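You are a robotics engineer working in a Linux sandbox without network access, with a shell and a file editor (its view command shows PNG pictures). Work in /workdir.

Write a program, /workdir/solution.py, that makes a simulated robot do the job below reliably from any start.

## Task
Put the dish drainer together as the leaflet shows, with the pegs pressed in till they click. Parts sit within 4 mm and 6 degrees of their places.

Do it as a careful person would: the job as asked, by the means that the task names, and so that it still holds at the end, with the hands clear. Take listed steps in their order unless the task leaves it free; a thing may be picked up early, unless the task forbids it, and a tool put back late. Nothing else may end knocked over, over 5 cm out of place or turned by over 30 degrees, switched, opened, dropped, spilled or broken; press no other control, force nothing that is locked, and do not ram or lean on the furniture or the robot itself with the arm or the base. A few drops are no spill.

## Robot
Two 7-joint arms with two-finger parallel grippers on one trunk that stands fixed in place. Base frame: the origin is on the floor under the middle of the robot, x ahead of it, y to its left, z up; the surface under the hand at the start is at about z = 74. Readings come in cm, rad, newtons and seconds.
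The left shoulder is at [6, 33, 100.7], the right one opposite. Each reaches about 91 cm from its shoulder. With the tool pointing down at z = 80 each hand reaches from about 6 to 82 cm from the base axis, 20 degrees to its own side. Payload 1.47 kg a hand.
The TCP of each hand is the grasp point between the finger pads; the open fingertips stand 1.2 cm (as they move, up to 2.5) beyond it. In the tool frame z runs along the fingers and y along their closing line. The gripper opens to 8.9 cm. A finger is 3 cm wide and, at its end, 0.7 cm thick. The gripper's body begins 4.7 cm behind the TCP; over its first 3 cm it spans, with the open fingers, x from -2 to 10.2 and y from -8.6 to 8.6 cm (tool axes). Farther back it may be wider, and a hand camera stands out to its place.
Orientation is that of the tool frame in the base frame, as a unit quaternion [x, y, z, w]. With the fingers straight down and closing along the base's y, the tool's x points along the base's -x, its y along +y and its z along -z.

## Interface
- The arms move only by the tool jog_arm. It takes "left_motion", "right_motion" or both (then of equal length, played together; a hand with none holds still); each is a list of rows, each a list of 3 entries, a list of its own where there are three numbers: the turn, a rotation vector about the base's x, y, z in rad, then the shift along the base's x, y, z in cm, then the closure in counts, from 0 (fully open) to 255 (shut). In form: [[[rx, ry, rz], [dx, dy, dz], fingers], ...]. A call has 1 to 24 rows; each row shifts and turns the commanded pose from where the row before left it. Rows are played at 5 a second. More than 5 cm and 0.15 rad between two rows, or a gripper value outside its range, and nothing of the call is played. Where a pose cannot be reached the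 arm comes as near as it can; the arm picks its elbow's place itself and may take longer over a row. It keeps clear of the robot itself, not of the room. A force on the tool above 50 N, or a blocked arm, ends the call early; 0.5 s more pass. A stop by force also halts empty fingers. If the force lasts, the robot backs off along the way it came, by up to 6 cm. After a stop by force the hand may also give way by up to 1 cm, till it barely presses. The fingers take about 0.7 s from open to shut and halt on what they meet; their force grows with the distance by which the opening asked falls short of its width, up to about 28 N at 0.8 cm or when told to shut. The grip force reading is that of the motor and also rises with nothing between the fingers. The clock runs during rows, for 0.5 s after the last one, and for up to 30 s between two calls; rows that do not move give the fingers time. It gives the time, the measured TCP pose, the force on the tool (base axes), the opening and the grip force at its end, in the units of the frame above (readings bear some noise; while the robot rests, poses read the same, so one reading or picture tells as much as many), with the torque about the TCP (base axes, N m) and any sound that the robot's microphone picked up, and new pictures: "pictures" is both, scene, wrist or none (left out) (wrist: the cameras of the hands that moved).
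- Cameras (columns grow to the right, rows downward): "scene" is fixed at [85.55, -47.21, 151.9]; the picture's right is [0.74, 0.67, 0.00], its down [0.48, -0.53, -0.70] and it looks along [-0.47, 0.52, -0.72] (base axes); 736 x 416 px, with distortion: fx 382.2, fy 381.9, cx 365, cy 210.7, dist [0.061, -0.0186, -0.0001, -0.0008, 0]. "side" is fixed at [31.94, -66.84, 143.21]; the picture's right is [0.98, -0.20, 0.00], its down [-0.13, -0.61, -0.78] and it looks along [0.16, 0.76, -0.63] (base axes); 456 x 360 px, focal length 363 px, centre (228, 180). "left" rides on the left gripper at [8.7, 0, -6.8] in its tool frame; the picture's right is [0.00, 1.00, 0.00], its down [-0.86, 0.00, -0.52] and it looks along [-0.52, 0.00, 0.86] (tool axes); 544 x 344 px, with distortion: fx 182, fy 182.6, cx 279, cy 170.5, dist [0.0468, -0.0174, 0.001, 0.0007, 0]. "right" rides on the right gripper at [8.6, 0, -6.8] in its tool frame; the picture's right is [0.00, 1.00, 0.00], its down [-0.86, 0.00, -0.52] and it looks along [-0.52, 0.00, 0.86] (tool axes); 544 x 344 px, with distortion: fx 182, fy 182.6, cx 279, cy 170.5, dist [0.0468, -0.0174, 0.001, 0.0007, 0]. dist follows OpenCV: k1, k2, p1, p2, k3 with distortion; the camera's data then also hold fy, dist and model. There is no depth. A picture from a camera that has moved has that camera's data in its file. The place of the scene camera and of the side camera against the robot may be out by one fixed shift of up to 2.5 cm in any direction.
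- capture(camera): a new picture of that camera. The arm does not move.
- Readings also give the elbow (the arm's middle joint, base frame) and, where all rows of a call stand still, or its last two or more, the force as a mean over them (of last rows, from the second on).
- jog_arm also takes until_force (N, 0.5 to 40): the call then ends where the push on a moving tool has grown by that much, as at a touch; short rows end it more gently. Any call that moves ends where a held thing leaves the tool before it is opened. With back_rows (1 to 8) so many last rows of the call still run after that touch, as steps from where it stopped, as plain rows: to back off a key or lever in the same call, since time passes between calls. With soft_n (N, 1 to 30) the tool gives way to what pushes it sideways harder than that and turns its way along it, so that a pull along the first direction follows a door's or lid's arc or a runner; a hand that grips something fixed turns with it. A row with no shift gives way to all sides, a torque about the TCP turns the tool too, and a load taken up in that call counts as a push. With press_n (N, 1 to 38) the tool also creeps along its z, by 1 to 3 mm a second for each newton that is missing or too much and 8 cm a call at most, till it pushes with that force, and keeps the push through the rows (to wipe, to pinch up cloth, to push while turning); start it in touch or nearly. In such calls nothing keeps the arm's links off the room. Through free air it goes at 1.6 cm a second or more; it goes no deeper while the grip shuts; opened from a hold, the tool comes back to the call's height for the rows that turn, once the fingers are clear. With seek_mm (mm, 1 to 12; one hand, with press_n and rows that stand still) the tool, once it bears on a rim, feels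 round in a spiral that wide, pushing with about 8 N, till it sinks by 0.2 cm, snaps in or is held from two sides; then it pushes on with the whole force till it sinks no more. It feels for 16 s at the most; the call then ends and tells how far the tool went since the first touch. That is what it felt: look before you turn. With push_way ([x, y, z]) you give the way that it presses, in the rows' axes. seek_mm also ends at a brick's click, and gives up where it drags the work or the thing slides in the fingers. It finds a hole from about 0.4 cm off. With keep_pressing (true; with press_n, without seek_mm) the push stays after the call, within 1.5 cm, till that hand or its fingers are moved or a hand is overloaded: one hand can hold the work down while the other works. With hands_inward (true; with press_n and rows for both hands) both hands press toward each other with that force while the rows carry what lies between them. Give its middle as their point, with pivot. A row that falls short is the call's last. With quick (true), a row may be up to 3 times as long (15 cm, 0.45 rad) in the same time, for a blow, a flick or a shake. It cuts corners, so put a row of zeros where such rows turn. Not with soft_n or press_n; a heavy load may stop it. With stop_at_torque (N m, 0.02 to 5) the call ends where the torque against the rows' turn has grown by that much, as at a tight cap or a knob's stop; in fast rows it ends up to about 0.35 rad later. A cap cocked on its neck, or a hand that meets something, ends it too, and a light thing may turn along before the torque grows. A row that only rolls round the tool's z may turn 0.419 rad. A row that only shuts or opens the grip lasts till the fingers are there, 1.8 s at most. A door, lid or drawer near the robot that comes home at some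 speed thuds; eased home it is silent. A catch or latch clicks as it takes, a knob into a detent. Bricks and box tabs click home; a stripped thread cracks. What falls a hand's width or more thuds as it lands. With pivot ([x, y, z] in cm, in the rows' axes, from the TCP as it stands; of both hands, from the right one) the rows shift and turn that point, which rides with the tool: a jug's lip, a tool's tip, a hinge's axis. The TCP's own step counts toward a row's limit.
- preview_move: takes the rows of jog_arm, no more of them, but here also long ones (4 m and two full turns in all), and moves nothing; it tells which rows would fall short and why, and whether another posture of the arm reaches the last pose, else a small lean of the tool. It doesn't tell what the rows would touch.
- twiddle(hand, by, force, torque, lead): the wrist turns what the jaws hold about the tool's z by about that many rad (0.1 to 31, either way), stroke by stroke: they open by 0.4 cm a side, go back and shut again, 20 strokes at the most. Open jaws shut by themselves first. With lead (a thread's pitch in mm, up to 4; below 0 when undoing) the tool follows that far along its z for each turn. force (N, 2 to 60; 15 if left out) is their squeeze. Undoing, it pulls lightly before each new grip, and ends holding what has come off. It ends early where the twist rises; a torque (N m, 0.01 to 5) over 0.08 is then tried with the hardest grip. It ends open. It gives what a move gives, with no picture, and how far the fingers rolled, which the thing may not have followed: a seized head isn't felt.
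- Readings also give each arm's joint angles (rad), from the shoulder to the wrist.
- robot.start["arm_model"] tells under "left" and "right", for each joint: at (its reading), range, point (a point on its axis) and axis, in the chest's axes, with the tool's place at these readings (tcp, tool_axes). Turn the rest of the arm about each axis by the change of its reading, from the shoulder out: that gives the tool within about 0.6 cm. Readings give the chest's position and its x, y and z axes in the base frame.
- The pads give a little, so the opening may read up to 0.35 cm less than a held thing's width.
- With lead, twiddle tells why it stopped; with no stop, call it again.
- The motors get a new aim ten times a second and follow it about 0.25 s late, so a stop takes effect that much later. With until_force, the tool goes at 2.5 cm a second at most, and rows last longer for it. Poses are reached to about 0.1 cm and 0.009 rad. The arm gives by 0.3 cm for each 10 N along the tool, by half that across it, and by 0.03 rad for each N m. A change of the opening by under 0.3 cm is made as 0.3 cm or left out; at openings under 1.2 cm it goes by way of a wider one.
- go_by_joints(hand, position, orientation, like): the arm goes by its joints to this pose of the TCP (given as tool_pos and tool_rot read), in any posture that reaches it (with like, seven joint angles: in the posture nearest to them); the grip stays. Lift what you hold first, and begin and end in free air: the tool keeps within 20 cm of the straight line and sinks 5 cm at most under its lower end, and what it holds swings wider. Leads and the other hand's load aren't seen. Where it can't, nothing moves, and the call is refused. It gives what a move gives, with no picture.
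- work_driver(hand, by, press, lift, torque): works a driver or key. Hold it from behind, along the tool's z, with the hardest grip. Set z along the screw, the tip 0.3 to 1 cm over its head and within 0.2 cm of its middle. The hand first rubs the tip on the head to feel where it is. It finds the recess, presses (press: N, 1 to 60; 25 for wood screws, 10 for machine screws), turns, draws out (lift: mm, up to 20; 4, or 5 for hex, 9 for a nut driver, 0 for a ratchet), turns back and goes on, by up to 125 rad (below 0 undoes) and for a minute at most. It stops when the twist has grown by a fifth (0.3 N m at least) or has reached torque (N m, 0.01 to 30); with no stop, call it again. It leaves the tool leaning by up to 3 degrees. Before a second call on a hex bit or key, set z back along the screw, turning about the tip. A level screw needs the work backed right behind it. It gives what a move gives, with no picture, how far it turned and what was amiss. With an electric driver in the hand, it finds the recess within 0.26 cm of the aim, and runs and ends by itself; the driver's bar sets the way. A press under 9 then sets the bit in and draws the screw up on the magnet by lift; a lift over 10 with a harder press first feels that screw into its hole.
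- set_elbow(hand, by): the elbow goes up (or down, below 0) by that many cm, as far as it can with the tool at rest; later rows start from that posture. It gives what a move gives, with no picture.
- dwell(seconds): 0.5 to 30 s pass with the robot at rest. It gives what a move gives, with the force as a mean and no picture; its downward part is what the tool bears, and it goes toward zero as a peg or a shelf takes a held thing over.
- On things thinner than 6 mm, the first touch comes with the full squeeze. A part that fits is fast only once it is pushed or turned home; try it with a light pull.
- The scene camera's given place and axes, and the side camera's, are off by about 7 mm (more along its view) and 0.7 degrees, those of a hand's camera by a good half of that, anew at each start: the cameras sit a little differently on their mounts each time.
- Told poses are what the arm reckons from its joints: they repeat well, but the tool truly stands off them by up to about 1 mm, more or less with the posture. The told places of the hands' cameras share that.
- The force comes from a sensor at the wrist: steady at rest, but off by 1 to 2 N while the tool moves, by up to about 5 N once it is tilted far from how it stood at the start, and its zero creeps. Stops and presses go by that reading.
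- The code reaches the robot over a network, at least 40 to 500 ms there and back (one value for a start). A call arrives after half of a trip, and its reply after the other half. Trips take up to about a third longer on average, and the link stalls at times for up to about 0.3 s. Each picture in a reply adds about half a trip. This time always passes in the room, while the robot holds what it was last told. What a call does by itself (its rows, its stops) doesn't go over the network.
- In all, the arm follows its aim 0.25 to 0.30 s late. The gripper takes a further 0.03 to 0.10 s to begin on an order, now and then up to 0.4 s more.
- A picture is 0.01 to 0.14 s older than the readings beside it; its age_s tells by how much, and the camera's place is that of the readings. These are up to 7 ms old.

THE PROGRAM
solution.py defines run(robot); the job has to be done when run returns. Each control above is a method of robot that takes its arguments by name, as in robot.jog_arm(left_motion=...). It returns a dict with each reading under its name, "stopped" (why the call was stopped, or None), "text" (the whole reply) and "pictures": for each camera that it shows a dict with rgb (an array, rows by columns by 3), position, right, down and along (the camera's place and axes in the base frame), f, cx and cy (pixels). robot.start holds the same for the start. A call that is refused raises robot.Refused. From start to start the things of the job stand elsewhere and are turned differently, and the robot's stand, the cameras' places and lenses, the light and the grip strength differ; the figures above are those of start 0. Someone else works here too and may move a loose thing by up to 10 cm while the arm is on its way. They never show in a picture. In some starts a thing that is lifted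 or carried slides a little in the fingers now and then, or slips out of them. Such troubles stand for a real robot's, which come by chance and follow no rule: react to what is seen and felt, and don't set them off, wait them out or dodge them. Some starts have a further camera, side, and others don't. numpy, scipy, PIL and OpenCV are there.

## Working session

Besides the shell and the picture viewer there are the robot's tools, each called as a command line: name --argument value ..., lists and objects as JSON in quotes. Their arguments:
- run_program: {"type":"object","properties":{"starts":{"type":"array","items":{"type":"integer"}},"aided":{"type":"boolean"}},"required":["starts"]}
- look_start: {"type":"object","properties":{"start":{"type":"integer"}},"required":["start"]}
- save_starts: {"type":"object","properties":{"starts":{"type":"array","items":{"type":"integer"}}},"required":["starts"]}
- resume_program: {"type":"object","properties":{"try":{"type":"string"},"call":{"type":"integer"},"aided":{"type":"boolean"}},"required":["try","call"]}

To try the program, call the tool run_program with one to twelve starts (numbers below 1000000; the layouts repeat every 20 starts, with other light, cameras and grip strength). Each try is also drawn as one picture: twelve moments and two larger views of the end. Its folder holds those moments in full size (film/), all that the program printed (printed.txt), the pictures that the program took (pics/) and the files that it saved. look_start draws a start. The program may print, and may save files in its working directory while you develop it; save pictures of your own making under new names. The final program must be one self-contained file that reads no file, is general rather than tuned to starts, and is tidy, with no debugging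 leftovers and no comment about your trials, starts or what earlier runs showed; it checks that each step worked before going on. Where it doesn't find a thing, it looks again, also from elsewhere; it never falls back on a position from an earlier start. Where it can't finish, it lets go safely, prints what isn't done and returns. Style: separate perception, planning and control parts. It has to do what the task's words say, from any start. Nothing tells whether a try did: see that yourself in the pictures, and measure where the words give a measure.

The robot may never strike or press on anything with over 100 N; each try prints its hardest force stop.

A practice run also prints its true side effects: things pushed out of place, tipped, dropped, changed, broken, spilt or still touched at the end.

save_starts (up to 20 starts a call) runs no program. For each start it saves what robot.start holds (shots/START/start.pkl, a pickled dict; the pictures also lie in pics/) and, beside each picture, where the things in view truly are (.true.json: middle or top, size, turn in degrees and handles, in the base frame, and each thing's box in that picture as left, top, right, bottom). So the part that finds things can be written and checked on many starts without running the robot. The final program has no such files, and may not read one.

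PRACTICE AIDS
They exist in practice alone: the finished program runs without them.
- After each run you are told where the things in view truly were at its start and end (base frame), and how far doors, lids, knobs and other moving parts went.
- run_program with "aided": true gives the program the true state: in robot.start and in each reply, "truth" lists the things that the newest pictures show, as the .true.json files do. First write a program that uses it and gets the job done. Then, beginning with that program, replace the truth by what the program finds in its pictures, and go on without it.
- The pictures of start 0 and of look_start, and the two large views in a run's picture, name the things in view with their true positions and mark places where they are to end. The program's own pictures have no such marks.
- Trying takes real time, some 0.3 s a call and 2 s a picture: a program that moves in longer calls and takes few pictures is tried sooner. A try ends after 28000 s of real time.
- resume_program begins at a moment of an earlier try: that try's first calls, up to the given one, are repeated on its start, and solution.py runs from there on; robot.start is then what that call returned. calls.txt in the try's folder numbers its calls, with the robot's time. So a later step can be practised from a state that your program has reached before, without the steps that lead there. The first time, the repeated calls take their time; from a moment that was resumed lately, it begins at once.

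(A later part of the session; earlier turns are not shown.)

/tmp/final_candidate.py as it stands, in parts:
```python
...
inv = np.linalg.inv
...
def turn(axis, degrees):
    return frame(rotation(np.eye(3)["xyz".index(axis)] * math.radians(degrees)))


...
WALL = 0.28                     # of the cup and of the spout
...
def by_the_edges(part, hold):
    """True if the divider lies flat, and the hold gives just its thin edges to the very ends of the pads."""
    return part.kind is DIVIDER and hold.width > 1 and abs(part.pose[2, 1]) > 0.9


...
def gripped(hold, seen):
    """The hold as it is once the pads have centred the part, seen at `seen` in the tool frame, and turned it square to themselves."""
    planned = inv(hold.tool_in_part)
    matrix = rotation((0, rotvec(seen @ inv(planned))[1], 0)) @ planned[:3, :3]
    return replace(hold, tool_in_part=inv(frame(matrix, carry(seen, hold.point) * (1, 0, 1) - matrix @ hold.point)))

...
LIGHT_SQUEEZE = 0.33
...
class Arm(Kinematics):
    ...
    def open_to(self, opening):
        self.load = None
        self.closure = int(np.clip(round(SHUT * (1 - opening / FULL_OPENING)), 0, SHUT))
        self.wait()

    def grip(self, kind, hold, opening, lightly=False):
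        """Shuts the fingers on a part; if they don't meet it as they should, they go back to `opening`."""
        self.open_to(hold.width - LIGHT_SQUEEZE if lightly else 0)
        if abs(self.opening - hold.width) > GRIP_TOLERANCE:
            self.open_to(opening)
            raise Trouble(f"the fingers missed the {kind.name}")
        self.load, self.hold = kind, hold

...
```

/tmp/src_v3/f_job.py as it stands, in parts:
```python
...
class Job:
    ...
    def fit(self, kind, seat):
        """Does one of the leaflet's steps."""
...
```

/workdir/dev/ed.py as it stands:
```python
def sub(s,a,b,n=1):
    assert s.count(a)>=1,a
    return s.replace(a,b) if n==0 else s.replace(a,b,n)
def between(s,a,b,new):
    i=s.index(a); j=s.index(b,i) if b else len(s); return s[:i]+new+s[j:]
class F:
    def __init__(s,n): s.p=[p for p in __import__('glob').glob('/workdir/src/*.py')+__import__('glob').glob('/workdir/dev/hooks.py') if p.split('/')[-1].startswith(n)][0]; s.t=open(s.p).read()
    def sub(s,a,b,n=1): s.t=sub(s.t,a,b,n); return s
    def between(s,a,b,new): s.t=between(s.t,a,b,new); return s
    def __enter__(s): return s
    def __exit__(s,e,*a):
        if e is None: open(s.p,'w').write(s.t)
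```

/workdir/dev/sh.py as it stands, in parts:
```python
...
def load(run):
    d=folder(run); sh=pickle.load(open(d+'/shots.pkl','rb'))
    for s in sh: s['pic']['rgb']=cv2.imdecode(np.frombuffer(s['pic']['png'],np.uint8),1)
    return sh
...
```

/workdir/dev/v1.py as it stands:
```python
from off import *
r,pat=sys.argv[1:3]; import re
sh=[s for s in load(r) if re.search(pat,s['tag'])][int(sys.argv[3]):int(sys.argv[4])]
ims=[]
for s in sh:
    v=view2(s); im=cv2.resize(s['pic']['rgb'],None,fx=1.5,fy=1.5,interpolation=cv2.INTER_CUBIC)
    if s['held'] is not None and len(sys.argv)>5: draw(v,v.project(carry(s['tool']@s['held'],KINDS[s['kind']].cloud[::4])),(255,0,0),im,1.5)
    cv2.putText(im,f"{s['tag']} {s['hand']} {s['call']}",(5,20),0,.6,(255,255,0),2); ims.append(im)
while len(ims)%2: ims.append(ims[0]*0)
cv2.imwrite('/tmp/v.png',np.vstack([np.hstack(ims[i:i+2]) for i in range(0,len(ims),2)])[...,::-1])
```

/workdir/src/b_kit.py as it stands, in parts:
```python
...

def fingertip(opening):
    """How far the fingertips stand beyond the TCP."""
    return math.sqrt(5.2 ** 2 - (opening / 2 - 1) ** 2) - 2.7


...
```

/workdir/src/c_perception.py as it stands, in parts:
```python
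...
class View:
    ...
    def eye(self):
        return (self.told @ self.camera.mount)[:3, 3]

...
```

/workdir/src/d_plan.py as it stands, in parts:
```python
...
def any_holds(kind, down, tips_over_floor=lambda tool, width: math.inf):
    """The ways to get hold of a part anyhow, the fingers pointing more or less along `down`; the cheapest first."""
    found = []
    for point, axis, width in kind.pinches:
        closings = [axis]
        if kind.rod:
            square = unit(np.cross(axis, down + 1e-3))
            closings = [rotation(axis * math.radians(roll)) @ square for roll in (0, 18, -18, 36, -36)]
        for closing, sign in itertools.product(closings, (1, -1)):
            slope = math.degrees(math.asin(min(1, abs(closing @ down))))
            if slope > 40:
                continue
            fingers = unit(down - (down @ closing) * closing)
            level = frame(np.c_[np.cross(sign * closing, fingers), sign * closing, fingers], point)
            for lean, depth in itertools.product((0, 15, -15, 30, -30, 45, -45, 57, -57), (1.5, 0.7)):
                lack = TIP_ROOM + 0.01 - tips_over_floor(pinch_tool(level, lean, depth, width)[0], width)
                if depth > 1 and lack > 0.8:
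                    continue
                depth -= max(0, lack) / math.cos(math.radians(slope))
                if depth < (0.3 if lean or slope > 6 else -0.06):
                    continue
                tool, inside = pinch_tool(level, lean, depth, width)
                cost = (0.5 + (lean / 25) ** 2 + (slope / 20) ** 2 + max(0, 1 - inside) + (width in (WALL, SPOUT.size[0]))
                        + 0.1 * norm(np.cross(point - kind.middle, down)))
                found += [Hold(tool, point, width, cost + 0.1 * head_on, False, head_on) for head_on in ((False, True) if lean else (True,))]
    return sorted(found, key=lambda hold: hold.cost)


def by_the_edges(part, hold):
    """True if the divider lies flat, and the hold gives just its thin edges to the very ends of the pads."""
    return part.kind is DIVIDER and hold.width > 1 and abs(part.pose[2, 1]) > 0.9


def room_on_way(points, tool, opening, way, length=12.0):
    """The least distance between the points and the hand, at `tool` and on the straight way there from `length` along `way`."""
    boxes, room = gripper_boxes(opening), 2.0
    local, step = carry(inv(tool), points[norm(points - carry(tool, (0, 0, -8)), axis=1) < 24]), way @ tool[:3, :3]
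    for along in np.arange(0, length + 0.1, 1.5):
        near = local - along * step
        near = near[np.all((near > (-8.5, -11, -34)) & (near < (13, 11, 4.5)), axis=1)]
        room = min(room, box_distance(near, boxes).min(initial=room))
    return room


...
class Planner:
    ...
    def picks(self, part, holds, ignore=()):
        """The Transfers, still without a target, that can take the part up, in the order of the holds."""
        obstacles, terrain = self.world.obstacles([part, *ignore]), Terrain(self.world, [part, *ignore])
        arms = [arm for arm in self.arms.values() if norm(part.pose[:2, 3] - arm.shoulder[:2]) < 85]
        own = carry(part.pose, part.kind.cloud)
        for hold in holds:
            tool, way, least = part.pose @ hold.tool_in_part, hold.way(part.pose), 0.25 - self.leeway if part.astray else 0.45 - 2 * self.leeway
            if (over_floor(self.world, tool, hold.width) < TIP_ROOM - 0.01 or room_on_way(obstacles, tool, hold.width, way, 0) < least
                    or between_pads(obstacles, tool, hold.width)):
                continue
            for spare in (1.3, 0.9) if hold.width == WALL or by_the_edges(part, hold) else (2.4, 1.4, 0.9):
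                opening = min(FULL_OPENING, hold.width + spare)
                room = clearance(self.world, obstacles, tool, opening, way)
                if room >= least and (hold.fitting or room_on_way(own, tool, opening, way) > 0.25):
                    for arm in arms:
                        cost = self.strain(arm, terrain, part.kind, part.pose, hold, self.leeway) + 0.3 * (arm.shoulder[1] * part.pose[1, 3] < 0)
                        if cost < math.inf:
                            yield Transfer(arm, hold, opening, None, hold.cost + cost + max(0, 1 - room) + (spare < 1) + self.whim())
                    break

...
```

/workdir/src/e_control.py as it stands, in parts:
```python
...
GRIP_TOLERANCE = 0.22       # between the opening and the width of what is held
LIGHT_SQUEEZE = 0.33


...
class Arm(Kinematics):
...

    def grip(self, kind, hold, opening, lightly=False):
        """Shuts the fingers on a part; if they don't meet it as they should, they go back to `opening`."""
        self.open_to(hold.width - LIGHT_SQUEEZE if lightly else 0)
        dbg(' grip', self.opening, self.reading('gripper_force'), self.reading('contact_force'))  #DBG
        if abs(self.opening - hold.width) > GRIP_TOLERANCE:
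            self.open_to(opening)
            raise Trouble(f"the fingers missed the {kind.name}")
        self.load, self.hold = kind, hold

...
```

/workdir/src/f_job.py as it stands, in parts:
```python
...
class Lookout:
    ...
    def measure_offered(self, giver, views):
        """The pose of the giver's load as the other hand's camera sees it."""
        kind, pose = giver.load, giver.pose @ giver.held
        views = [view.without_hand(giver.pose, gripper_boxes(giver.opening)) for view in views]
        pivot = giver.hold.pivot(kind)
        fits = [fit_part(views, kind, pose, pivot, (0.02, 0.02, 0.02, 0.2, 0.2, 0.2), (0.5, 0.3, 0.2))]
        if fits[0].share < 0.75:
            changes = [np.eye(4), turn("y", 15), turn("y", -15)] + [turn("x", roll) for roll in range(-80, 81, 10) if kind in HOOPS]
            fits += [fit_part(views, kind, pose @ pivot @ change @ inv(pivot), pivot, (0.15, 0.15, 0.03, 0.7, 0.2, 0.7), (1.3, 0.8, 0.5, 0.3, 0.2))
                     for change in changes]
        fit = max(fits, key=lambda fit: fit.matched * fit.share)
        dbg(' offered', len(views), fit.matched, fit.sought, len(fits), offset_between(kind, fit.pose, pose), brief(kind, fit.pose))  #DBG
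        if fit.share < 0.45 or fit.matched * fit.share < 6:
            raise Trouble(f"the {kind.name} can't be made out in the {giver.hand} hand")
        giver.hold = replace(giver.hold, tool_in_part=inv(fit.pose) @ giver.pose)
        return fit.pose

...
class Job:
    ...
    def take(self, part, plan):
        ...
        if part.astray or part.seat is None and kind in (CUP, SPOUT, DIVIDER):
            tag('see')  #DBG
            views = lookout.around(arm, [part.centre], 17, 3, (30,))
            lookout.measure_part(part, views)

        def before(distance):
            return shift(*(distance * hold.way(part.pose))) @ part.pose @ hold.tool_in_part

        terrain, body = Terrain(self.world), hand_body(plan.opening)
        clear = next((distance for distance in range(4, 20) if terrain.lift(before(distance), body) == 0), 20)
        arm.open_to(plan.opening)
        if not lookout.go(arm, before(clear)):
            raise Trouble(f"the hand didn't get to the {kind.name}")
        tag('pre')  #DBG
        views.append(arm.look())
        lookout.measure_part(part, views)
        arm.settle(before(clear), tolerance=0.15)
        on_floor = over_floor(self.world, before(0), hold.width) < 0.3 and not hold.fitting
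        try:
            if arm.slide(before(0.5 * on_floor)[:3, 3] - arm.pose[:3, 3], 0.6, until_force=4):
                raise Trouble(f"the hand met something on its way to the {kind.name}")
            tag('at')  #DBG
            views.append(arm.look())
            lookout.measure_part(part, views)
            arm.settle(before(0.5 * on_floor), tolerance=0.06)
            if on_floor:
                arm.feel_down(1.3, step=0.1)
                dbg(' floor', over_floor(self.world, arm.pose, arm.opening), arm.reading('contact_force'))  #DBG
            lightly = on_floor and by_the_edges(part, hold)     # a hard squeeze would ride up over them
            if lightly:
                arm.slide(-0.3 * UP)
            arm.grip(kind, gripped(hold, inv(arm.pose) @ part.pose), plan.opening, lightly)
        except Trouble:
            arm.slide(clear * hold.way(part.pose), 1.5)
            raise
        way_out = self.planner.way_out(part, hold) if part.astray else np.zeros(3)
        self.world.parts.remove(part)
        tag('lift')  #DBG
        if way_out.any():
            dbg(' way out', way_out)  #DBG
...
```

resume_program --try "035_start33" --call 481 --aided true

```text
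start 33: the program ran to its end; ended at 935 s after 202 calls; force stops 0; side effects: none; picture: runs/038_start33/film.png
truly, at the start (base frame, cm): drainer base middle [44.7, 3.9, 75.6], turned -97.0 degrees; tall hoop middle [52.6, 44.2, 79.8], turned -85.0 degrees; tall hoop middle [54.0, 29.2, 79.8], turned -85.0 degrees; tall hoop middle [38.2, 35.3, 79.8], turned -85.0 degrees; tall hoop middle [38.9, 27.8, 79.8], turned -85.0 degrees; low hoop middle [53.3, 36.7, 78.1], turned -85.0 degrees; low hoop middle [37.5, 42.8, 78.1], turned -85.0 degrees; cutlery cup middle [43.1, -26.4, 79.6], turned 49.0 degrees; cup divider middle [35.0, -40.5, 80.5], turned -88.0 degrees; drain spout middle [46.3, -43.1, 76.0], turned -166.0 degrees; glass peg middle [55.6, -26.4, 80.8], turned 92.0 degrees; glass peg middle [55.7, -32.9, 80.8], turned 92.0 degrees; glass peg middle [55.9, -39.4, 80.8], turned 92.0 degrees; hoop board middle [45.7, 36.0, 75.6], turned -85.0 degrees; cutlery cup board middle [44.8, -34.7, 75.7], turned -88.0 degrees; leaflet middle [71.7, -5.1, 87.3], turned -91.0 degrees
truly, at the end (base frame, cm): drainer base middle [44.7, 3.9, 75.6], turned -97.0 degrees; tall hoop middle [48.0, 6.2, 79.8], turned -97.0 degrees; tall hoop middle [48.4, 9.7, 79.8], turned -97.0 degrees; tall hoop middle [48.9, 13.3, 79.8], turned -97.0 degrees; tall hoop middle [49.4, 16.9, 79.8], turned -97.0 degrees; low hoop middle [47.0, -0.9, 78.1], turned -97.0 degrees; low hoop middle [47.5, 2.6, 78.1], turned -97.0 degrees; cutlery cup middle [47.4, -7.8, 79.6], turned 83.0 degrees; cup divider middle [45.3, -30.6, 75.0], turned 66.0 degrees; drain spout middle [36.9, -13.2, 75.9], turned -97.0 degrees; glass peg middle [57.3, -26.8, 80.8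], turned 90.0 degrees; glass peg middle [57.4, -33.4, 80.8], turned 99.0 degrees; glass peg middle [57.3, -39.8, 80.8], turned 90.0 degrees; cutlery cup board middle [46.4, -34.8, 75.7], turned -90.0 degrees; pepperoni pizza slice middle [46.5, -65.0, 76.0], turned -87.0 degrees; olive pizza slice middle [55.0, -65.0, 76.0], turned -90.0 degrees
```

```bash
cd /workdir; grep -v STOP runs/038_start33/log.txt | cut -c1-150; grep -A4 TRY runs/037_start33/log.txt | head -10 | cut -c1-150
```

```text
[ 45.2 -29.6  75. ] 66.0 90 [ 45.23 -29.63  75.12] [ 45.23 -29.62  77.39] [0.  0.  5.6] 6.13
TRY 1.3 0.33 0 30 z 77.39 3.9 open 4.81 12.8
    dz 0.99 plate 0.8 85 open 4.81
    dz 3.03 plate 2.8 85 open 4.81
TRY 1.3 4 0 30 z 77.4 4.4 open 4.81 28.0
    dz 0.96 plate 0.8 90 open 4.81
    dz 3.03 plate 2.9 90 open 4.81
TRY 1.3 4 0.3 30 z 77.43 11.2 open 4.81 27.3
    dz 0.7 plate 0.6 90 open 4.81
    dz 2.68 plate 2.6 90 open 4.81
TRY 1.3 0.33 0.3 15 z 77.27 10.7 open 4.81 13.3
    dz 0.72 plate 0.5 90 open 4.81
    dz 2.71 plate 2.4 90 open 4.81
TRY 1.3 4 0.15 15 z 77.27 8.0 open 4.81 27.8
    dz 0.87 plate 0.6 90 open 4.81
    dz 2.82 plate 2.6 90 open 4.81
  FLIP True 101  jog_arm right [44.84, -29.68, 77.44] [0.438, 0.049, -0.401, 2.655, -1.744, 0.209, -1.0] [0.435, 0.105, -0.393, 2.625, -1.848, 0.197, 
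TRY 1.3 0.33 0.3 -30 z 77.44 12.4 open 4.81 13.4
    dz 0.64 plate 0.5 90 open 4.81
  FLIP False 106  jog_arm right [44.81, -29.71, 80.13] [0.433, 0.077, -0.398, 2.637, -1.801, 0.197, -0.939] [0.431, -0.016, -0.401, 2.684, -1.623, 0.2
    dz 2.69 plate 2.5 90 open 4.81
  FLIP True 108  jog_arm right [44.86, -29.64, 77.62] [0.431, -0.016, -0.401, 2.684, -1.623, 0.22, -1.145] [0.428, 0.098, -0.389, 2.627, -1.843, 0.194
  FLIP False 110  jog_arm right [44.82, -29.65, 79.37] [0.428, 0.098, -0.389, 2.627, -1.843, 0.194, -0.892] [0.429, 0.017, -0.398, 2.669, -1.688, 0.20
  FLIP True 115  jog_arm right [44.8, -29.65, 77.42] [0.428, 0.047, -0.394, 2.655, -1.749, 0.202, -1.002] [0.424, 0.105, -0.384, 2.623, -1.862, 0.192,
TRY 1.3 4 0.15 -30 z 77.42 7.1 open 4.81 27.7
  FLIP False 118  jog_arm right [44.77, -29.66, 78.21] [0.424, 0.098, -0.384, 2.625, -1.855, 0.192, -0.876] [0.426, 0.068, -0.389, 2.644, -1.777, 0.20
    dz 0.79 plate 0.7 90 open 4.81
    dz 2.84 plate 2.7 90 open 4.81
  FLIP True 122  jog_arm right [44.8, -29.63, 77.63] [0.424, -0.023, -0.391, 2.688, -1.602, 0.227, -1.166] [0.419, 0.094, -0.379, 2.63, -1.833, 0.197,
  FLIP False 124  jog_arm right [44.81, -29.7, 79.38] [0.419, 0.094, -0.379, 2.63, -1.831, 0.197, -0.902] [0.419, 0.016, -0.387, 2.67, -1.677, 0.213, 
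TRY 1.3 4 0.15 45 z 77.9 4.7 open 0.73 0.5
TRY 1.3 0.33 0.15 45 z 77.95 1.8 open 4.4 0.0
TRY 1.3 0.33 0.15 8 z 77.11 7.8 open 4.81 13.3
    dz 0.86 plate 0.6 90 open 4.81
    dz 2.87 plate 2.6 90 open 4.81
TRY 1.3 0.33 0.3 -15 z 77.25 10.5 open 4.81 14.5
    dz 0.66 plate 0.4 90 open 4.81
    dz 2.76 plate 2.5 90 open 4.81
  FLIP True 194  jog_arm right [45.3, -30.57, 77.19] [0.445, 0.068, -0.435, 2.635, -1.735, 0.194, -1.004] [0.436, 0.129, -0.421, 2.604, -1.862, 0.18, 
TRY 2.4 4 0 -30 z 77.19 12.5 open 4.81 27.7
  FLIP False 196  jog_arm right [45.28, -30.58, 78.11] [0.436, 0.113, -0.428, 2.609, -1.834, 0.18, -0.89] [0.436, 0.087, -0.431, 2.627, -1.787, 0.18, 
    dz 0.92 plate 0.5 90 open 4.81
    dz 2.92 plate 2.6 90 open 4.81
  FLIP True 200  jog_arm right [45.35, -30.58, 77.6] [0.436, -0.003, -0.436, 2.672, -1.606, 0.206, -1.155] [0.429, 0.112, -0.422, 2.611, -1.833, 0.175
  FLIP False 202  jog_arm right [45.33, -30.6, 79.4] [0.429, 0.112, -0.422, 2.611, -1.831, 0.175, -0.897] [0.433, 0.03, -0.433, 2.655, -1.667, 0.195, 
END t 934.5 calls 202 pics 33
TRY 1.3 0.33 0.3 0 z 76.93 [ 0.1 -0.1  0.1] [-2.5 -0.1  6.7] [-2.3 -0.8 11.8] open 4.81 13.0 plate [0. 0. 0.]
    dz 0.25 plate 0.0 90 open 4.81 13.0 [ 0.  -0.5  6.4]
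    dz 0.23 plate 0.0 90 open 4.81 13.1 [ 0.2 -0.3  0.5]
  STOP 26  stopped in row 1 (right hand): the held thing left the tool; the commanded pose is now the measured one 1.81 4.29 [23.98, 52.02, 107.93] [4
    dz 0.6 plate 0.0 90 open 4.29 0.2 [-0.2 -0.1  0.3]
TRY 1.3 0.33 0 0 z 76.95 [ 0.  -0.3  0.2] [ 0.  -0.3  0.2] [-0.5  0.8  4.5] open 4.81 12.9 plate [0. 0. 0.]
    dz 0.52 plate 0.0 90 open 4.29 0.7 [-0.4 -0.3  3.2]
TRY 1.3 0.15 0.3 0 z 76.96 [-0.3 -0.5  0.6] [-2.6  0.2  5.8] [-3.4 -0.4 11.7] open 4.81 4.7 plate [0.1 0.1 0. ]
    dz 0.23 plate 0.0 90 open 4.81 4.8 [1.5 0.4 2.5]
    dz 0.4 plate 0.0 90 open 4.64 0.8 [-0.2  0.3  1.4]
```

```bash
cd /workdir; for f in runs/*/log.txt; do awk -v f=$f '/^== [0-9]/{k=$2} /^ offered/{print f,k,$2,$3,$4,int(100*$3/($4+0.01)),$5,$6,$7,$8,$9,$10,$11,$12}' $f; done | cut -c6-150 | sed 's/\/log.txt//' | awk '$6<75' | tail -60; cd dev; python3 v1.py 35.33 '8div.*(give|take)' 0 6 1
```

```text
015_start0 9peg_ 4 19 30 63 4 0.396 T d=[-0.09 -0.26 -0.19] yaw=0.0 tilt=25/24.8
022_start41 0spo_ 4 127 181 70 4 0.161 T d=[ 0.03 0.17 -0.14] yaw=-0.1
022_start41 0spo_ 5 187 268 69 4 0.041 T d=[-0. 0.16 -0.16] yaw=0.0 tilt=46/46.8
022_start41 0spo_ 6 258 345 74 4 0.145 T d=[ 0.01 0.05 -0.16] yaw=0.1
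025_start44 1tal_ 4 57 145 39 21 2.83 T d=[-0.58 1.34 1.8 ] yaw=-0.5
025_start44 1tal_ 4 69 126 54 21 4.446 T d=[0.11 1.89 0.63] yaw=-13.5 tilt=64/64.2
025_start44 1tal_ 3 53 106 49 21 3.594 T d=[0.73 1.71 3.7 ] yaw=15.2
025_start44 1tal_ 2 33 60 54 21 8.643 T d=[ 0.61 -2.78 4.02] yaw=-52.1
027_start20 1tal_ 5 147 204 72 21 0.115 T d=[ 0.12 -0.03 0.04] yaw=-10.4
027_start20 1tal_ 6 165 237 69 21 0.058 T d=[ 0.11 -0.03 0.07] yaw=-9.4
027_start20 6low_ 5 49 66 74 21 0.069 T d=[ 0.05 -0.14 0.13] yaw=-55.1
027_start47 1tal_ 4 111 157 70 21 0.244 T d=[-0.03 -0.2 0.07] yaw=-18.4 tilt=76/75.7
027_start47 1tal_ 5 146 208 70 21 0.228 T d=[-0.05 -0.13 0.2 ] yaw=-20.0
027_start47 1tal_ 6 170 256 66 21 0.231 T d=[-0.06 -0.17 0.26] yaw=-21.6 tilt=76/78.7
027_start47 2tal_ 4 113 217 52 21 10.425 T d=[-0.17 0.09 -1.17] yaw=-85.0 tilt=102/81.2
027_start47 5low_ 5 110 160 68 21 0.072 T d=[0.03 0. 0.21] yaw=-6.2 tilt=75/74.8
027_start47 5low_ 6 128 193 66 21 0.056 T d=[0.01 0.02 0.2 ] yaw=-6.7
027_start47 8div_ 6 180 246 73 4 0.081 T d=[-0.03 -0.25 0. ] yaw=-1.0
035_start33 8div_ 4 62 129 48 4 1.147 T-     
035_start33 8div_ 5 70 128 54 4 2.254 T-     
035_start33 8div_ 6 84 164 51 4 1.431 T-     
```

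View /tmp/v.png

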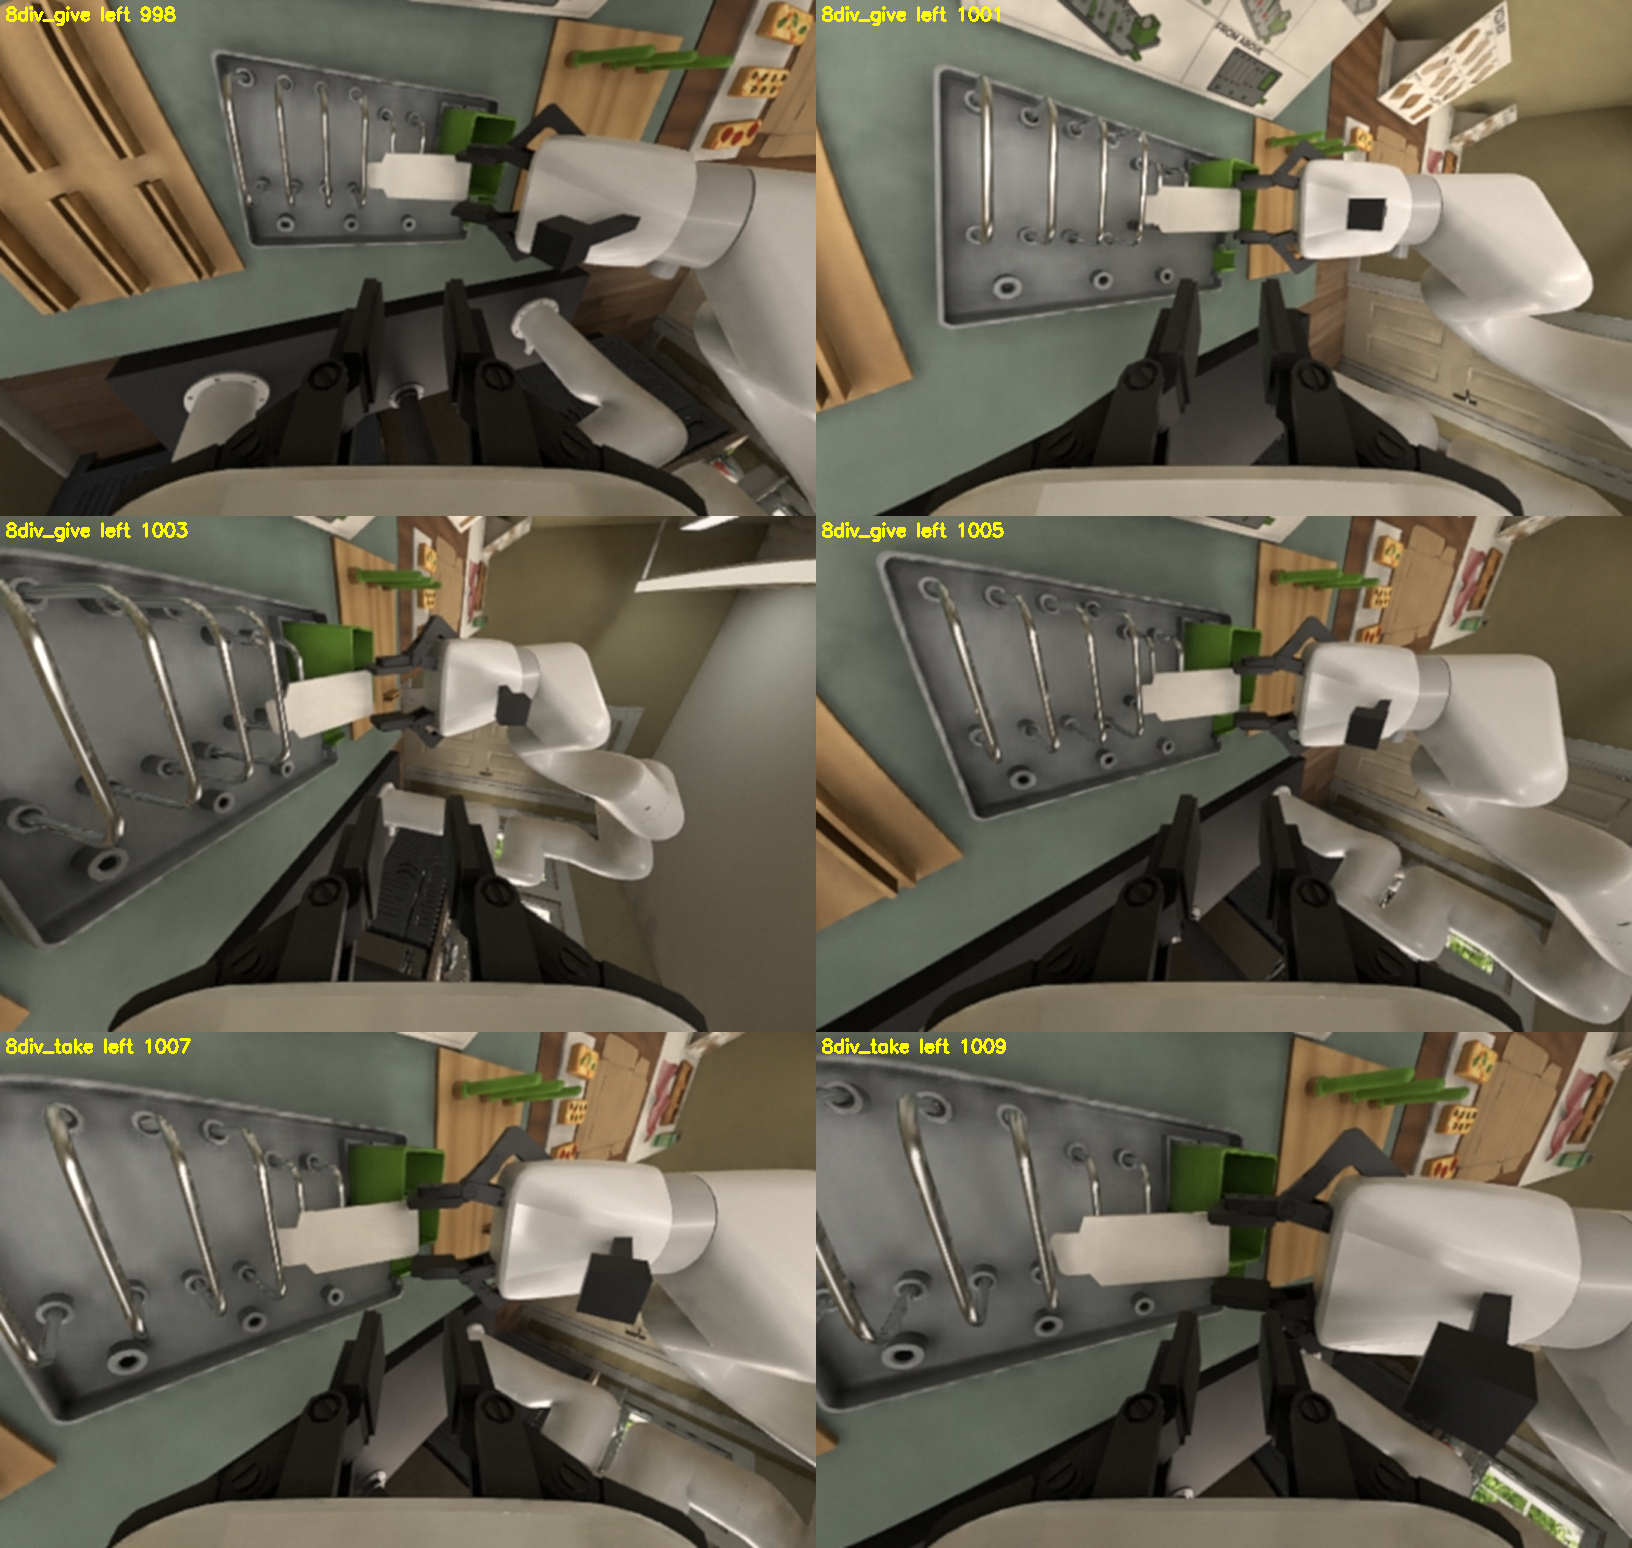

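```bash
cd /workdir; export OMP_NUM_THREADS=1; PYTHONPATH=dev python3 - <<'E'
from ed import F
with F('d_') as f:
    f.sub("""                if depth < (0.3 if lean or slope > 6 else -0.06):
                    continue
""","""                if depth < (0.3 if abs(lean) > 30 or slope > 6 else -0.06 if lean else 0.1):       # a thin edge holds only in the pads' corners
                    continue
""")
    f.between("def by_the_edges","def room_on_way","")
    f.sub(" if hold.width == WALL or by_the_edges(part, hold) else"," if hold.width == WALL else")
with F('e_') as f:
    f.sub("LIGHT_SQUEEZE = 0.33\n","")
    f.sub("opening, lightly=False):","opening):")
    f.sub("self.open_to(hold.width - LIGHT_SQUEEZE if lightly else 0)","self.open_to(0)")
with F('f_') as f:
    f.sub("""            if on_floor:
                arm.feel_down""","""            if on_floor:
                arm.open_to(min(plan.opening, hold.width + 1.4))        # the fingertips reach farther as they shut
                arm.feel_down""")
    f.between("            lightly = on_floor","            arm.grip(kind, gripped(hold, inv(arm.pose) @ part","")
    f.sub("plan.opening, lightly)","plan.opening)")
    f.sub("""[np.eye(4), turn("y", 15), turn("y", -15)] + [""","""[turn("y", pitch) for pitch in range(-75, 76, 15)] + [""")
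    f.sub("if fit.share < 0.45 or fit.matched * fit.share < 6:","if fit.share < 0.6 or fit.matched * fit.share < 6:")
E
./build.sh; sed -n '/^class Volume/,$p' src/c_perception.py; sed -n '/^def outline/,/^def likelier/p' src/c_perception.py; cat dev/off.py
```

```text
2729 solution.py
class Volume:
    """From 0 to 1, how much some views agree on a shade, throughout the space over a piece of the table."""
    STEP = 0.3

    def __init__(self, views, world, shade, centre, radius):
        self.low = np.r_[centre[:2] - radius, world.table - 0.6]
        shape = np.ceil(np.array([2 * radius, 2 * radius, PARTS_HEIGHT + 2]) / self.STEP).astype(int)
        self.cells = (self.low + self.STEP * np.moveaxis(np.indices(shape), 0, -1)).reshape(-1, 3)
        votes, voters = np.zeros((2, len(self.cells)))
        for view in views:
            u, v = np.clip(np.rint(view.project(self.cells)), 0, np.array(view.free.shape[::-1]) - 1).astype(int).T
            votes += (view.shade(shade) * view.free)[v, u]
            voters += view.free[v, u]
        barred = self.cells[:, 2] < world.floor(self.cells) - 0.2
        if world.leaflet is not None:
            x, y, z = carry(inv(world.leaflet), self.cells).T
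            barred |= (x > 0.73 * z) & (abs(y) < 22)
        self.barred = np.pad(barred.reshape(shape)[1:-1, 1:-1, 1:-1], 1, constant_values=True)
        self.values = (((votes + 0.3) / (voters + 0.8)) ** 2).reshape(shape).astype(np.float32) * ~self.barred

    def mean(self, values, matrices, origins, points):
        """The mean of the values at some points, for each of many poses."""
        places = (matrices @ points.T.astype(np.float32) + (origins - self.low).astype(np.float32)[:, :, None]) / self.STEP + 0.5
        i, j, k = (np.clip(places[:, axis].astype(np.int32), 0, size - 1) for axis, size in enumerate(values.shape))
        return values[i, j, k].mean(axis=1)

    def search(self, kind, count):
        """Distinct poses in which the part fills the shade best, found by random trial and improvement."""
        random = np.random.default_rng(0)
        core = kind.core - kind.middle
        halo = grid(*(span(low - 1.2, high + 1.2, 0.4) for low, high in zip(core.min(axis=0), core.max(axis=0))))
        halo = halo[abs(distances(halo, core) - 1.05) < 0.15]
        if kind is CUP:
            halo = halo[np.any(abs(halo) > np.array(kind.size) / 2, axis=1)]
        odds = self.values.ravel().astype(float) ** 4
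        matrices = Rotation.random(120000, random).as_matrix().astype(np.float32)
        origins = (self.cells[random.choice(len(odds), len(matrices), p=odds / odds.sum())]
                   - np.einsum("nij,nj->ni", matrices, random.choice(core, len(matrices))))
        for blur, keep, probes in ((0.7, 2000, 24), (0.4, 400, 48), (0.15, 120, 160)):
            values = ndimage.gaussian_filter(self.values, blur / self.STEP)
            allowed = np.where(self.barred, -1, values)
            inside, outside = (points[np.linspace(0, len(points) - 1, probes).astype(int)] for points in (core, halo))

            def worth(*poses):
                return self.mean(allowed, *poses, inside) - self.mean(values, *poses, outside)

            best = np.argsort(-worth(matrices, origins))[:keep]
            matrices, origins = matrices[best], origins[best]
            scores = worth(matrices, origins)
            for _ in range(60):
                swings, steps = random.normal(size=(2, keep, 3)) * blur * random.uniform(0.1, 1.2, (keep, 1))
                tried = Rotation.from_rotvec(swings / 4).as_matrix().astype(np.float32) @ matrices, origins + steps
                new = worth(*tried)
                better = new > scores
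                matrices[better], origins[better], scores[better] = tried[0][better], tried[1][better], new[better]
        found = []
        for k in np.argsort(-scores):
            pose = frame(Rotation.from_matrix(matrices[k]).as_matrix(), origins[k]) @ shift(*-kind.middle)
            if all(distances(carry(pose, kind.core), carry(other, kind.core)).max() > 0.9 for other in found):
                found.append(pose)
        return found[:count]


def upended(kind, pose):
    return pose @ shift(z=kind.size[2]) @ turn("x", 180)


def mouth_contrast(views, pose, cloud):
    """How much darker than its rim the cup's top is: above 0 if the mouth is there, below if it isn't, 0 if unseen."""
    top, contrasts = pose @ shift(z=CUP.size[2]), []
    rim = carry(top, rectangle_marks((0, 0), (4.33, 2.63), 0, 0.6, 0.4)[:, 0])
    inside = carry(top, grid(span(-3.75, 3.75, 0.4), span(-2.05, 2.05, 0.4), (0,)))
    for view in views:
        seen = [points[view.shows(points, cloud)] for points in (rim, inside)]
        if unit(carry(inv(top), view.eye))[2] > 0.2 and len(seen[0]) > 0.3 * len(rim) and len(seen[1]) > 0.4 * len(inside):
            light, dark = (np.percentile(view.sample(view.grey, view.project(points)), 25) for points in seen)
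            contrasts.append(light - dark - 0.3)
    return np.median(contrasts) if contrasts else 0.0


def find_anyhow(views, world, kind, centre, radius):
    """The best Fit for a part that lies in whatever attitude within `radius` of `centre`."""
    leaflet = [] if world.leaflet is None else carry(world.leaflet, LEAFLET_TILES)
    views = [view.without(world.lookalikes(kind)).without_solids(leaflet) for view in views]
    poses = Volume(views, world, kind.shade, centre, radius).search(kind, 6)
    if kind in (PEG, SPOUT):
        poses += [upended(kind, pose) for pose in poses[:3]]
    fits = [fit_free(views, world, kind, pose, world.obstacles(), (0.7, 0.4, 0.25)) for pose in poses]
    if kind is CUP and max(fit.share for fit in fits) < 0.7:       # a box fills much the same space whichever side is up
        poses = [pose @ shift(*kind.middle) @ turn(axis, 90) @ shift(*-kind.middle) for pose in poses[:3] for axis in "xyz"]
        fits += [fit_free(views, world, kind, pose, world.obstacles(), (2.5, 2.0, 1.2, 0.7, 0.4, 0.25)) for pose in poses]
    best = max(fits, key=lambda fit: fit.matched * fit.share ** 3)
    if kind is CUP:
        best.pose = max(best.pose, upended(kind, best.pose), key=lambda pose: mouth_contrast(views, pose, world.obstacles()))
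    dbg(' anyhow', kind.name, [(f.matched, f.sought) for f in fits], brief(kind, best.pose))  #DBG
    return best
def outline(view, kind, pose):
    """Points of a solid part that lie on its outline in the picture, and the outline's outward normals."""
    hulls, points, normals = [], [], []
    for piece in kind.pieces:
        pixels = view.project(carry(pose, piece))
        order = cv2.convexHull(pixels.astype(np.float32), returnPoints=False)[:, 0]
        corners, sides = pixels[order], pixels[np.roll(order, -1)] - pixels[order]
        outward = square_to(sides)
        outward *= np.sign(((corners - corners.mean(axis=0)) * outward).sum())
        ends = np.cumsum(norm(sides, axis=1))
        stations = np.linspace(0, ends[-1], int(np.clip(ends[-1] / 2.5, 8, 80)), endpoint=False)
        k = np.searchsorted(ends, stations)
        back = ((ends[k] - stations) / np.maximum(norm(sides[k], axis=1), 1e-9))[:, None]
        hulls.append((corners, outward))
        points.append(back * piece[order[k]] + (1 - back) * piece[np.roll(order, -1)[k]])
        normals.append(outward[k])
    points, normals = np.concatenate(points), np.concatenate(normals)
    outer = np.ones(len(points), bool)
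    for beyond, (corners, outward) in itertools.product((0.7, 2.0), hulls):
        probes = view.project(carry(pose, points)) + beyond * normals
        outer &= (((probes[:, None] - corners) * outward).sum(axis=2) > 0).any(axis=1)
    return points[outer], normals[outer]


def wire_marks(view, kind, pose, reach, cloud, above):
    """A chrome wire shows as a strip, as wide as the wire, in which the picture is restless and has the colour of metal."""
    wire = kind.pieces[0]
    keep = view.shows(carry(pose, wire), cloud, 0.6) & (wire[:, 2] > above)
    tangents = np.gradient(view.project(carry(pose, wire)), axis=0)
    scale = view.scale(carry(pose, wire))
    keep &= norm(tangents, axis=1) > 0.1 * scale
    points, normals, scale = wire[keep], square_to(tangents[keep]), scale[keep, None]
    pixels, half, reaches = view.project(carry(pose, points)), WIRE_RADIUS * scale, np.maximum(reach * scale, 1.5)
    slack = math.ceil(reaches.max(initial=1) / STEP) + 1
    side = math.ceil((half.max(initial=1) + 4) / STEP)
    ticks = np.arange(-slack - side, slack + side + 1) * STEP
    colours = profiles_across(view, view.rgb, pixels, normals, ticks)
    change = norm(np.gradient(colours, STEP, axis=1), axis=2) / (20 + colours.mean(axis=2))
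    beyond = abs(np.arange(-side, side + 1) * STEP) - half
    inside, rim, beside = (weights / weights.sum(axis=1, keepdims=True)
                           for weights in (ramp(beyond, 0.5, -0.5), np.exp(-beyond ** 2 / 1.2), np.exp(-(beyond - 2.8) ** 2 / 1.2)))
    cues = ((change / (change + 0.05), rim - beside), (profiles_across(view, view.shade("metal"), pixels, normals, ticks), 0.15 * (inside - beside)))
    worth = sum(np.einsum("nok,nk->no", np.lib.stride_tricks.sliding_window_view(rows, 2 * side + 1, axis=1), weights) for rows, weights in cues)
    worth *= view.sample(view.free, pixels[:, None] + ticks[side:-side, None] * normals[:, None])
    offsets = abs(ticks[side:-side])
    best = (worth * ramp(offsets / reaches, 4.0, 0) * (offsets <= reaches)).argmax(axis=1)
    near = abs(np.arange(worth.shape[1]) - best[:, None]) <= 2
    found = np.where(worth[np.arange(len(best)), best] > 0.1, (peaks(np.where(near, worth, 0)) - slack) * STEP, np.nan)
    return Marks(view, points, pixels + found[:, None] * normals, normals, 1.0)


def part_marks(view, kind, pose, reach, cloud=None, above=-1.0):
    """Marks on a part, leaving out its foot up to the height `above`."""
    if kind in HOOPS:
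        return wire_marks(view, kind, pose, reach, cloud, max(above, 0.1))
    points, normals = outline(view, kind, pose)
    seen = view.shows(carry(pose, points), cloud, 0.4) & (points[:, 2] > above)
    return edge_marks(view, pose, points[seen], normals[seen], reach, None if kind is DIVIDER else "green", 1.0)


def fit_part(views, kind, pose, pivot, spread, reaches, cloud=None, above=-1.0):
    """Fits a part's pose. `spread` is how far it may turn about, and shift along, the axes of the frame `pivot` in it."""
    def sight(pivot_pose, reach):
        marks = [part_marks(view, kind, pivot_pose @ inv(pivot), reach, cloud, above) for view in views]
        for mark in marks:
            mark.points = carry(inv(pivot), mark.points)
        return marks

    fit = adjust(pose @ pivot, sight, spread, reaches)
    fit.pose = fit.pose @ inv(pivot)
    if kind is PEG:     # its spin doesn't show, so that stays as it was
        fit.pose = fit.pose @ turn("z", -yaw_of(inv(pose) @ fit.pose))
    return fit


def likelier(expected, *others):
import sys,time; sys.path.insert(0,'/workdir/dev')
from sh import *
exec(''.join(open('/workdir/'+f).read() for f in ['src/a_geom.py','src/b_kit.py','src/c_perception.py','src/d_plan.py','src/e_control.py','src/f_job.py','dev/truthworld.py','dev/hooks.py']))
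np.set_printoptions(precision=3,suppress=True,linewidth=200)
D['echo']=True
CAM={'left':Camera(),'right':Camera()}
def view(s):
    v=View(s['pic'],s['tool'],s['opening'],CAM[s['hand']]); v.s=s; return v
def setup(sh):
    B={}
    for h in CAM:
        CAM[h]=Camera(); learn_table([view(s) for s in sh if s['tag']=='over' and s['hand']==h],74)
        vs=[view(s) for s in sh if s['tag']=='calib' and s['hand']==h]; B[h]=calibrate(vs,tbase(vs[0].s))
    return B
def show(v,marks,pose,size=150,sc=3):
    u=v.project(carry(pose,marks.points)) if len(marks.points) else v.project(pose[:3,3][None]); im=draw(v,u,(255,0,0),sc=sc); draw(v,marks.pixels,(0,255,255),im,sc)
    c=((u.min(0)+u.max(0))/2*sc).astype(int); return cv2.getRectSubPix(im,(size*sc,size*sc),(float(c[0]),float(c[1])))
def tbase(s):
    t=[t for t in s['truth'] if t['name']=='drainer base'][0]; return upright(*t['centre'][:2],74,t['yaw'])
def draw(v,pts,col,im=None,sc=3,box=None):
    if im is None: im=cv2.resize(v.s['pic']['rgb'],None,fx=sc,fy=sc,interpolation=cv2.INTER_CUBIC)
    for u in pts:
        if np.isfinite(u).all() and abs(u).max()<5000: cv2.circle(im,(int((u[0]+0.5)*sc*4),int((u[1]+0.5)*sc*4)),4,col,-1,cv2.LINE_AA,2)
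    return im
def old(run):
    out=[]
    for s in pickle.load(open(f'/workdir/runs/{run:03d}_start0/shots.pkl','rb')):
        h=s['cam']; r=s['read']; out.append(dict(tag=s['tag'],hand=h,pic=s['pic'],truth=s['truth'],tool=frame(Rotation.from_quat(r[h+'_tool_rot']).as_matrix(),r[h+'_tool_pos']),opening=r[h+'_opening']))
    return out

KINDS={k.name:k for k,_ in STEPS}
def view2(s):
    if 'rgb' not in s['pic']: s['pic']['rgb']=cv2.imdecode(np.frombuffer(s['pic']['png'],np.uint8),1)
    v=View(s['pic'],s['tool'],s['opening'],Camera(s['mount'],np.r_[HUE_AXES@s['tab'][:2],s['tab'][2]] if 'cast' in s else s['tab'],True)); v.s=s; return v
def world_of(s):
    d=dict(s['world']); d['parts']=[Part(KINDS[n],p,seat,h) for n,p,seat,h in d['parts']]; return World(unknown=0,**d)
```

```bash
cd /workdir/dev; python3 v1.py 35.33 '8div_R+(search|close)' 0 0 2>/dev/null; python3 - <<'E'
from off import *
sh=load('35.33'); ss=[s for s in sh if 1013<s['call']<1075]; print([(s['call'],s['tag'][-8:],s['hand'][0]) for s in ss])
ims=[cv2.resize(s['pic']['rgb'],None,fx=1.5,fy=1.5) for s in ss[:6]]
cv2.imwrite('/tmp/v.png',np.vstack([np.hstack(ims[i:i+2]) for i in range(0,len(ims),2)])[...,::-1])
E
```

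```text
[(1018, '_Rsearch', 'r'), (1020, '_Rsearch', 'r'), (1022, '_Rsearch', 'r'), (1024, '_Rsearch', 'r'), (1026, '_Rsearch', 'r'), (1028, '_Rsearch', 'r'), (1030, 'div_Rcup', 'r'), (1032, 'div_Rcup', 'r'), (1034, 'div_Rcup', 'r'), (1036, 'div_Rcup', 'r'), (1038, 'div_Rcup', 'r'), (1044, 'v_Rclose', 'l'), (1048, 'v_Rclose', 'l'), (1051, 'v_Rclose', 'l'), (1055, 'v_Rclose', 'l'), (1058, 'v_Rclose', 'l'), (1062, 'v_Rclose', 'l'), (1070, '_Rsearch', 'r'), (1072, '_Rsearch', 'r'), (1074, '_Rsearch', 'r')]
```

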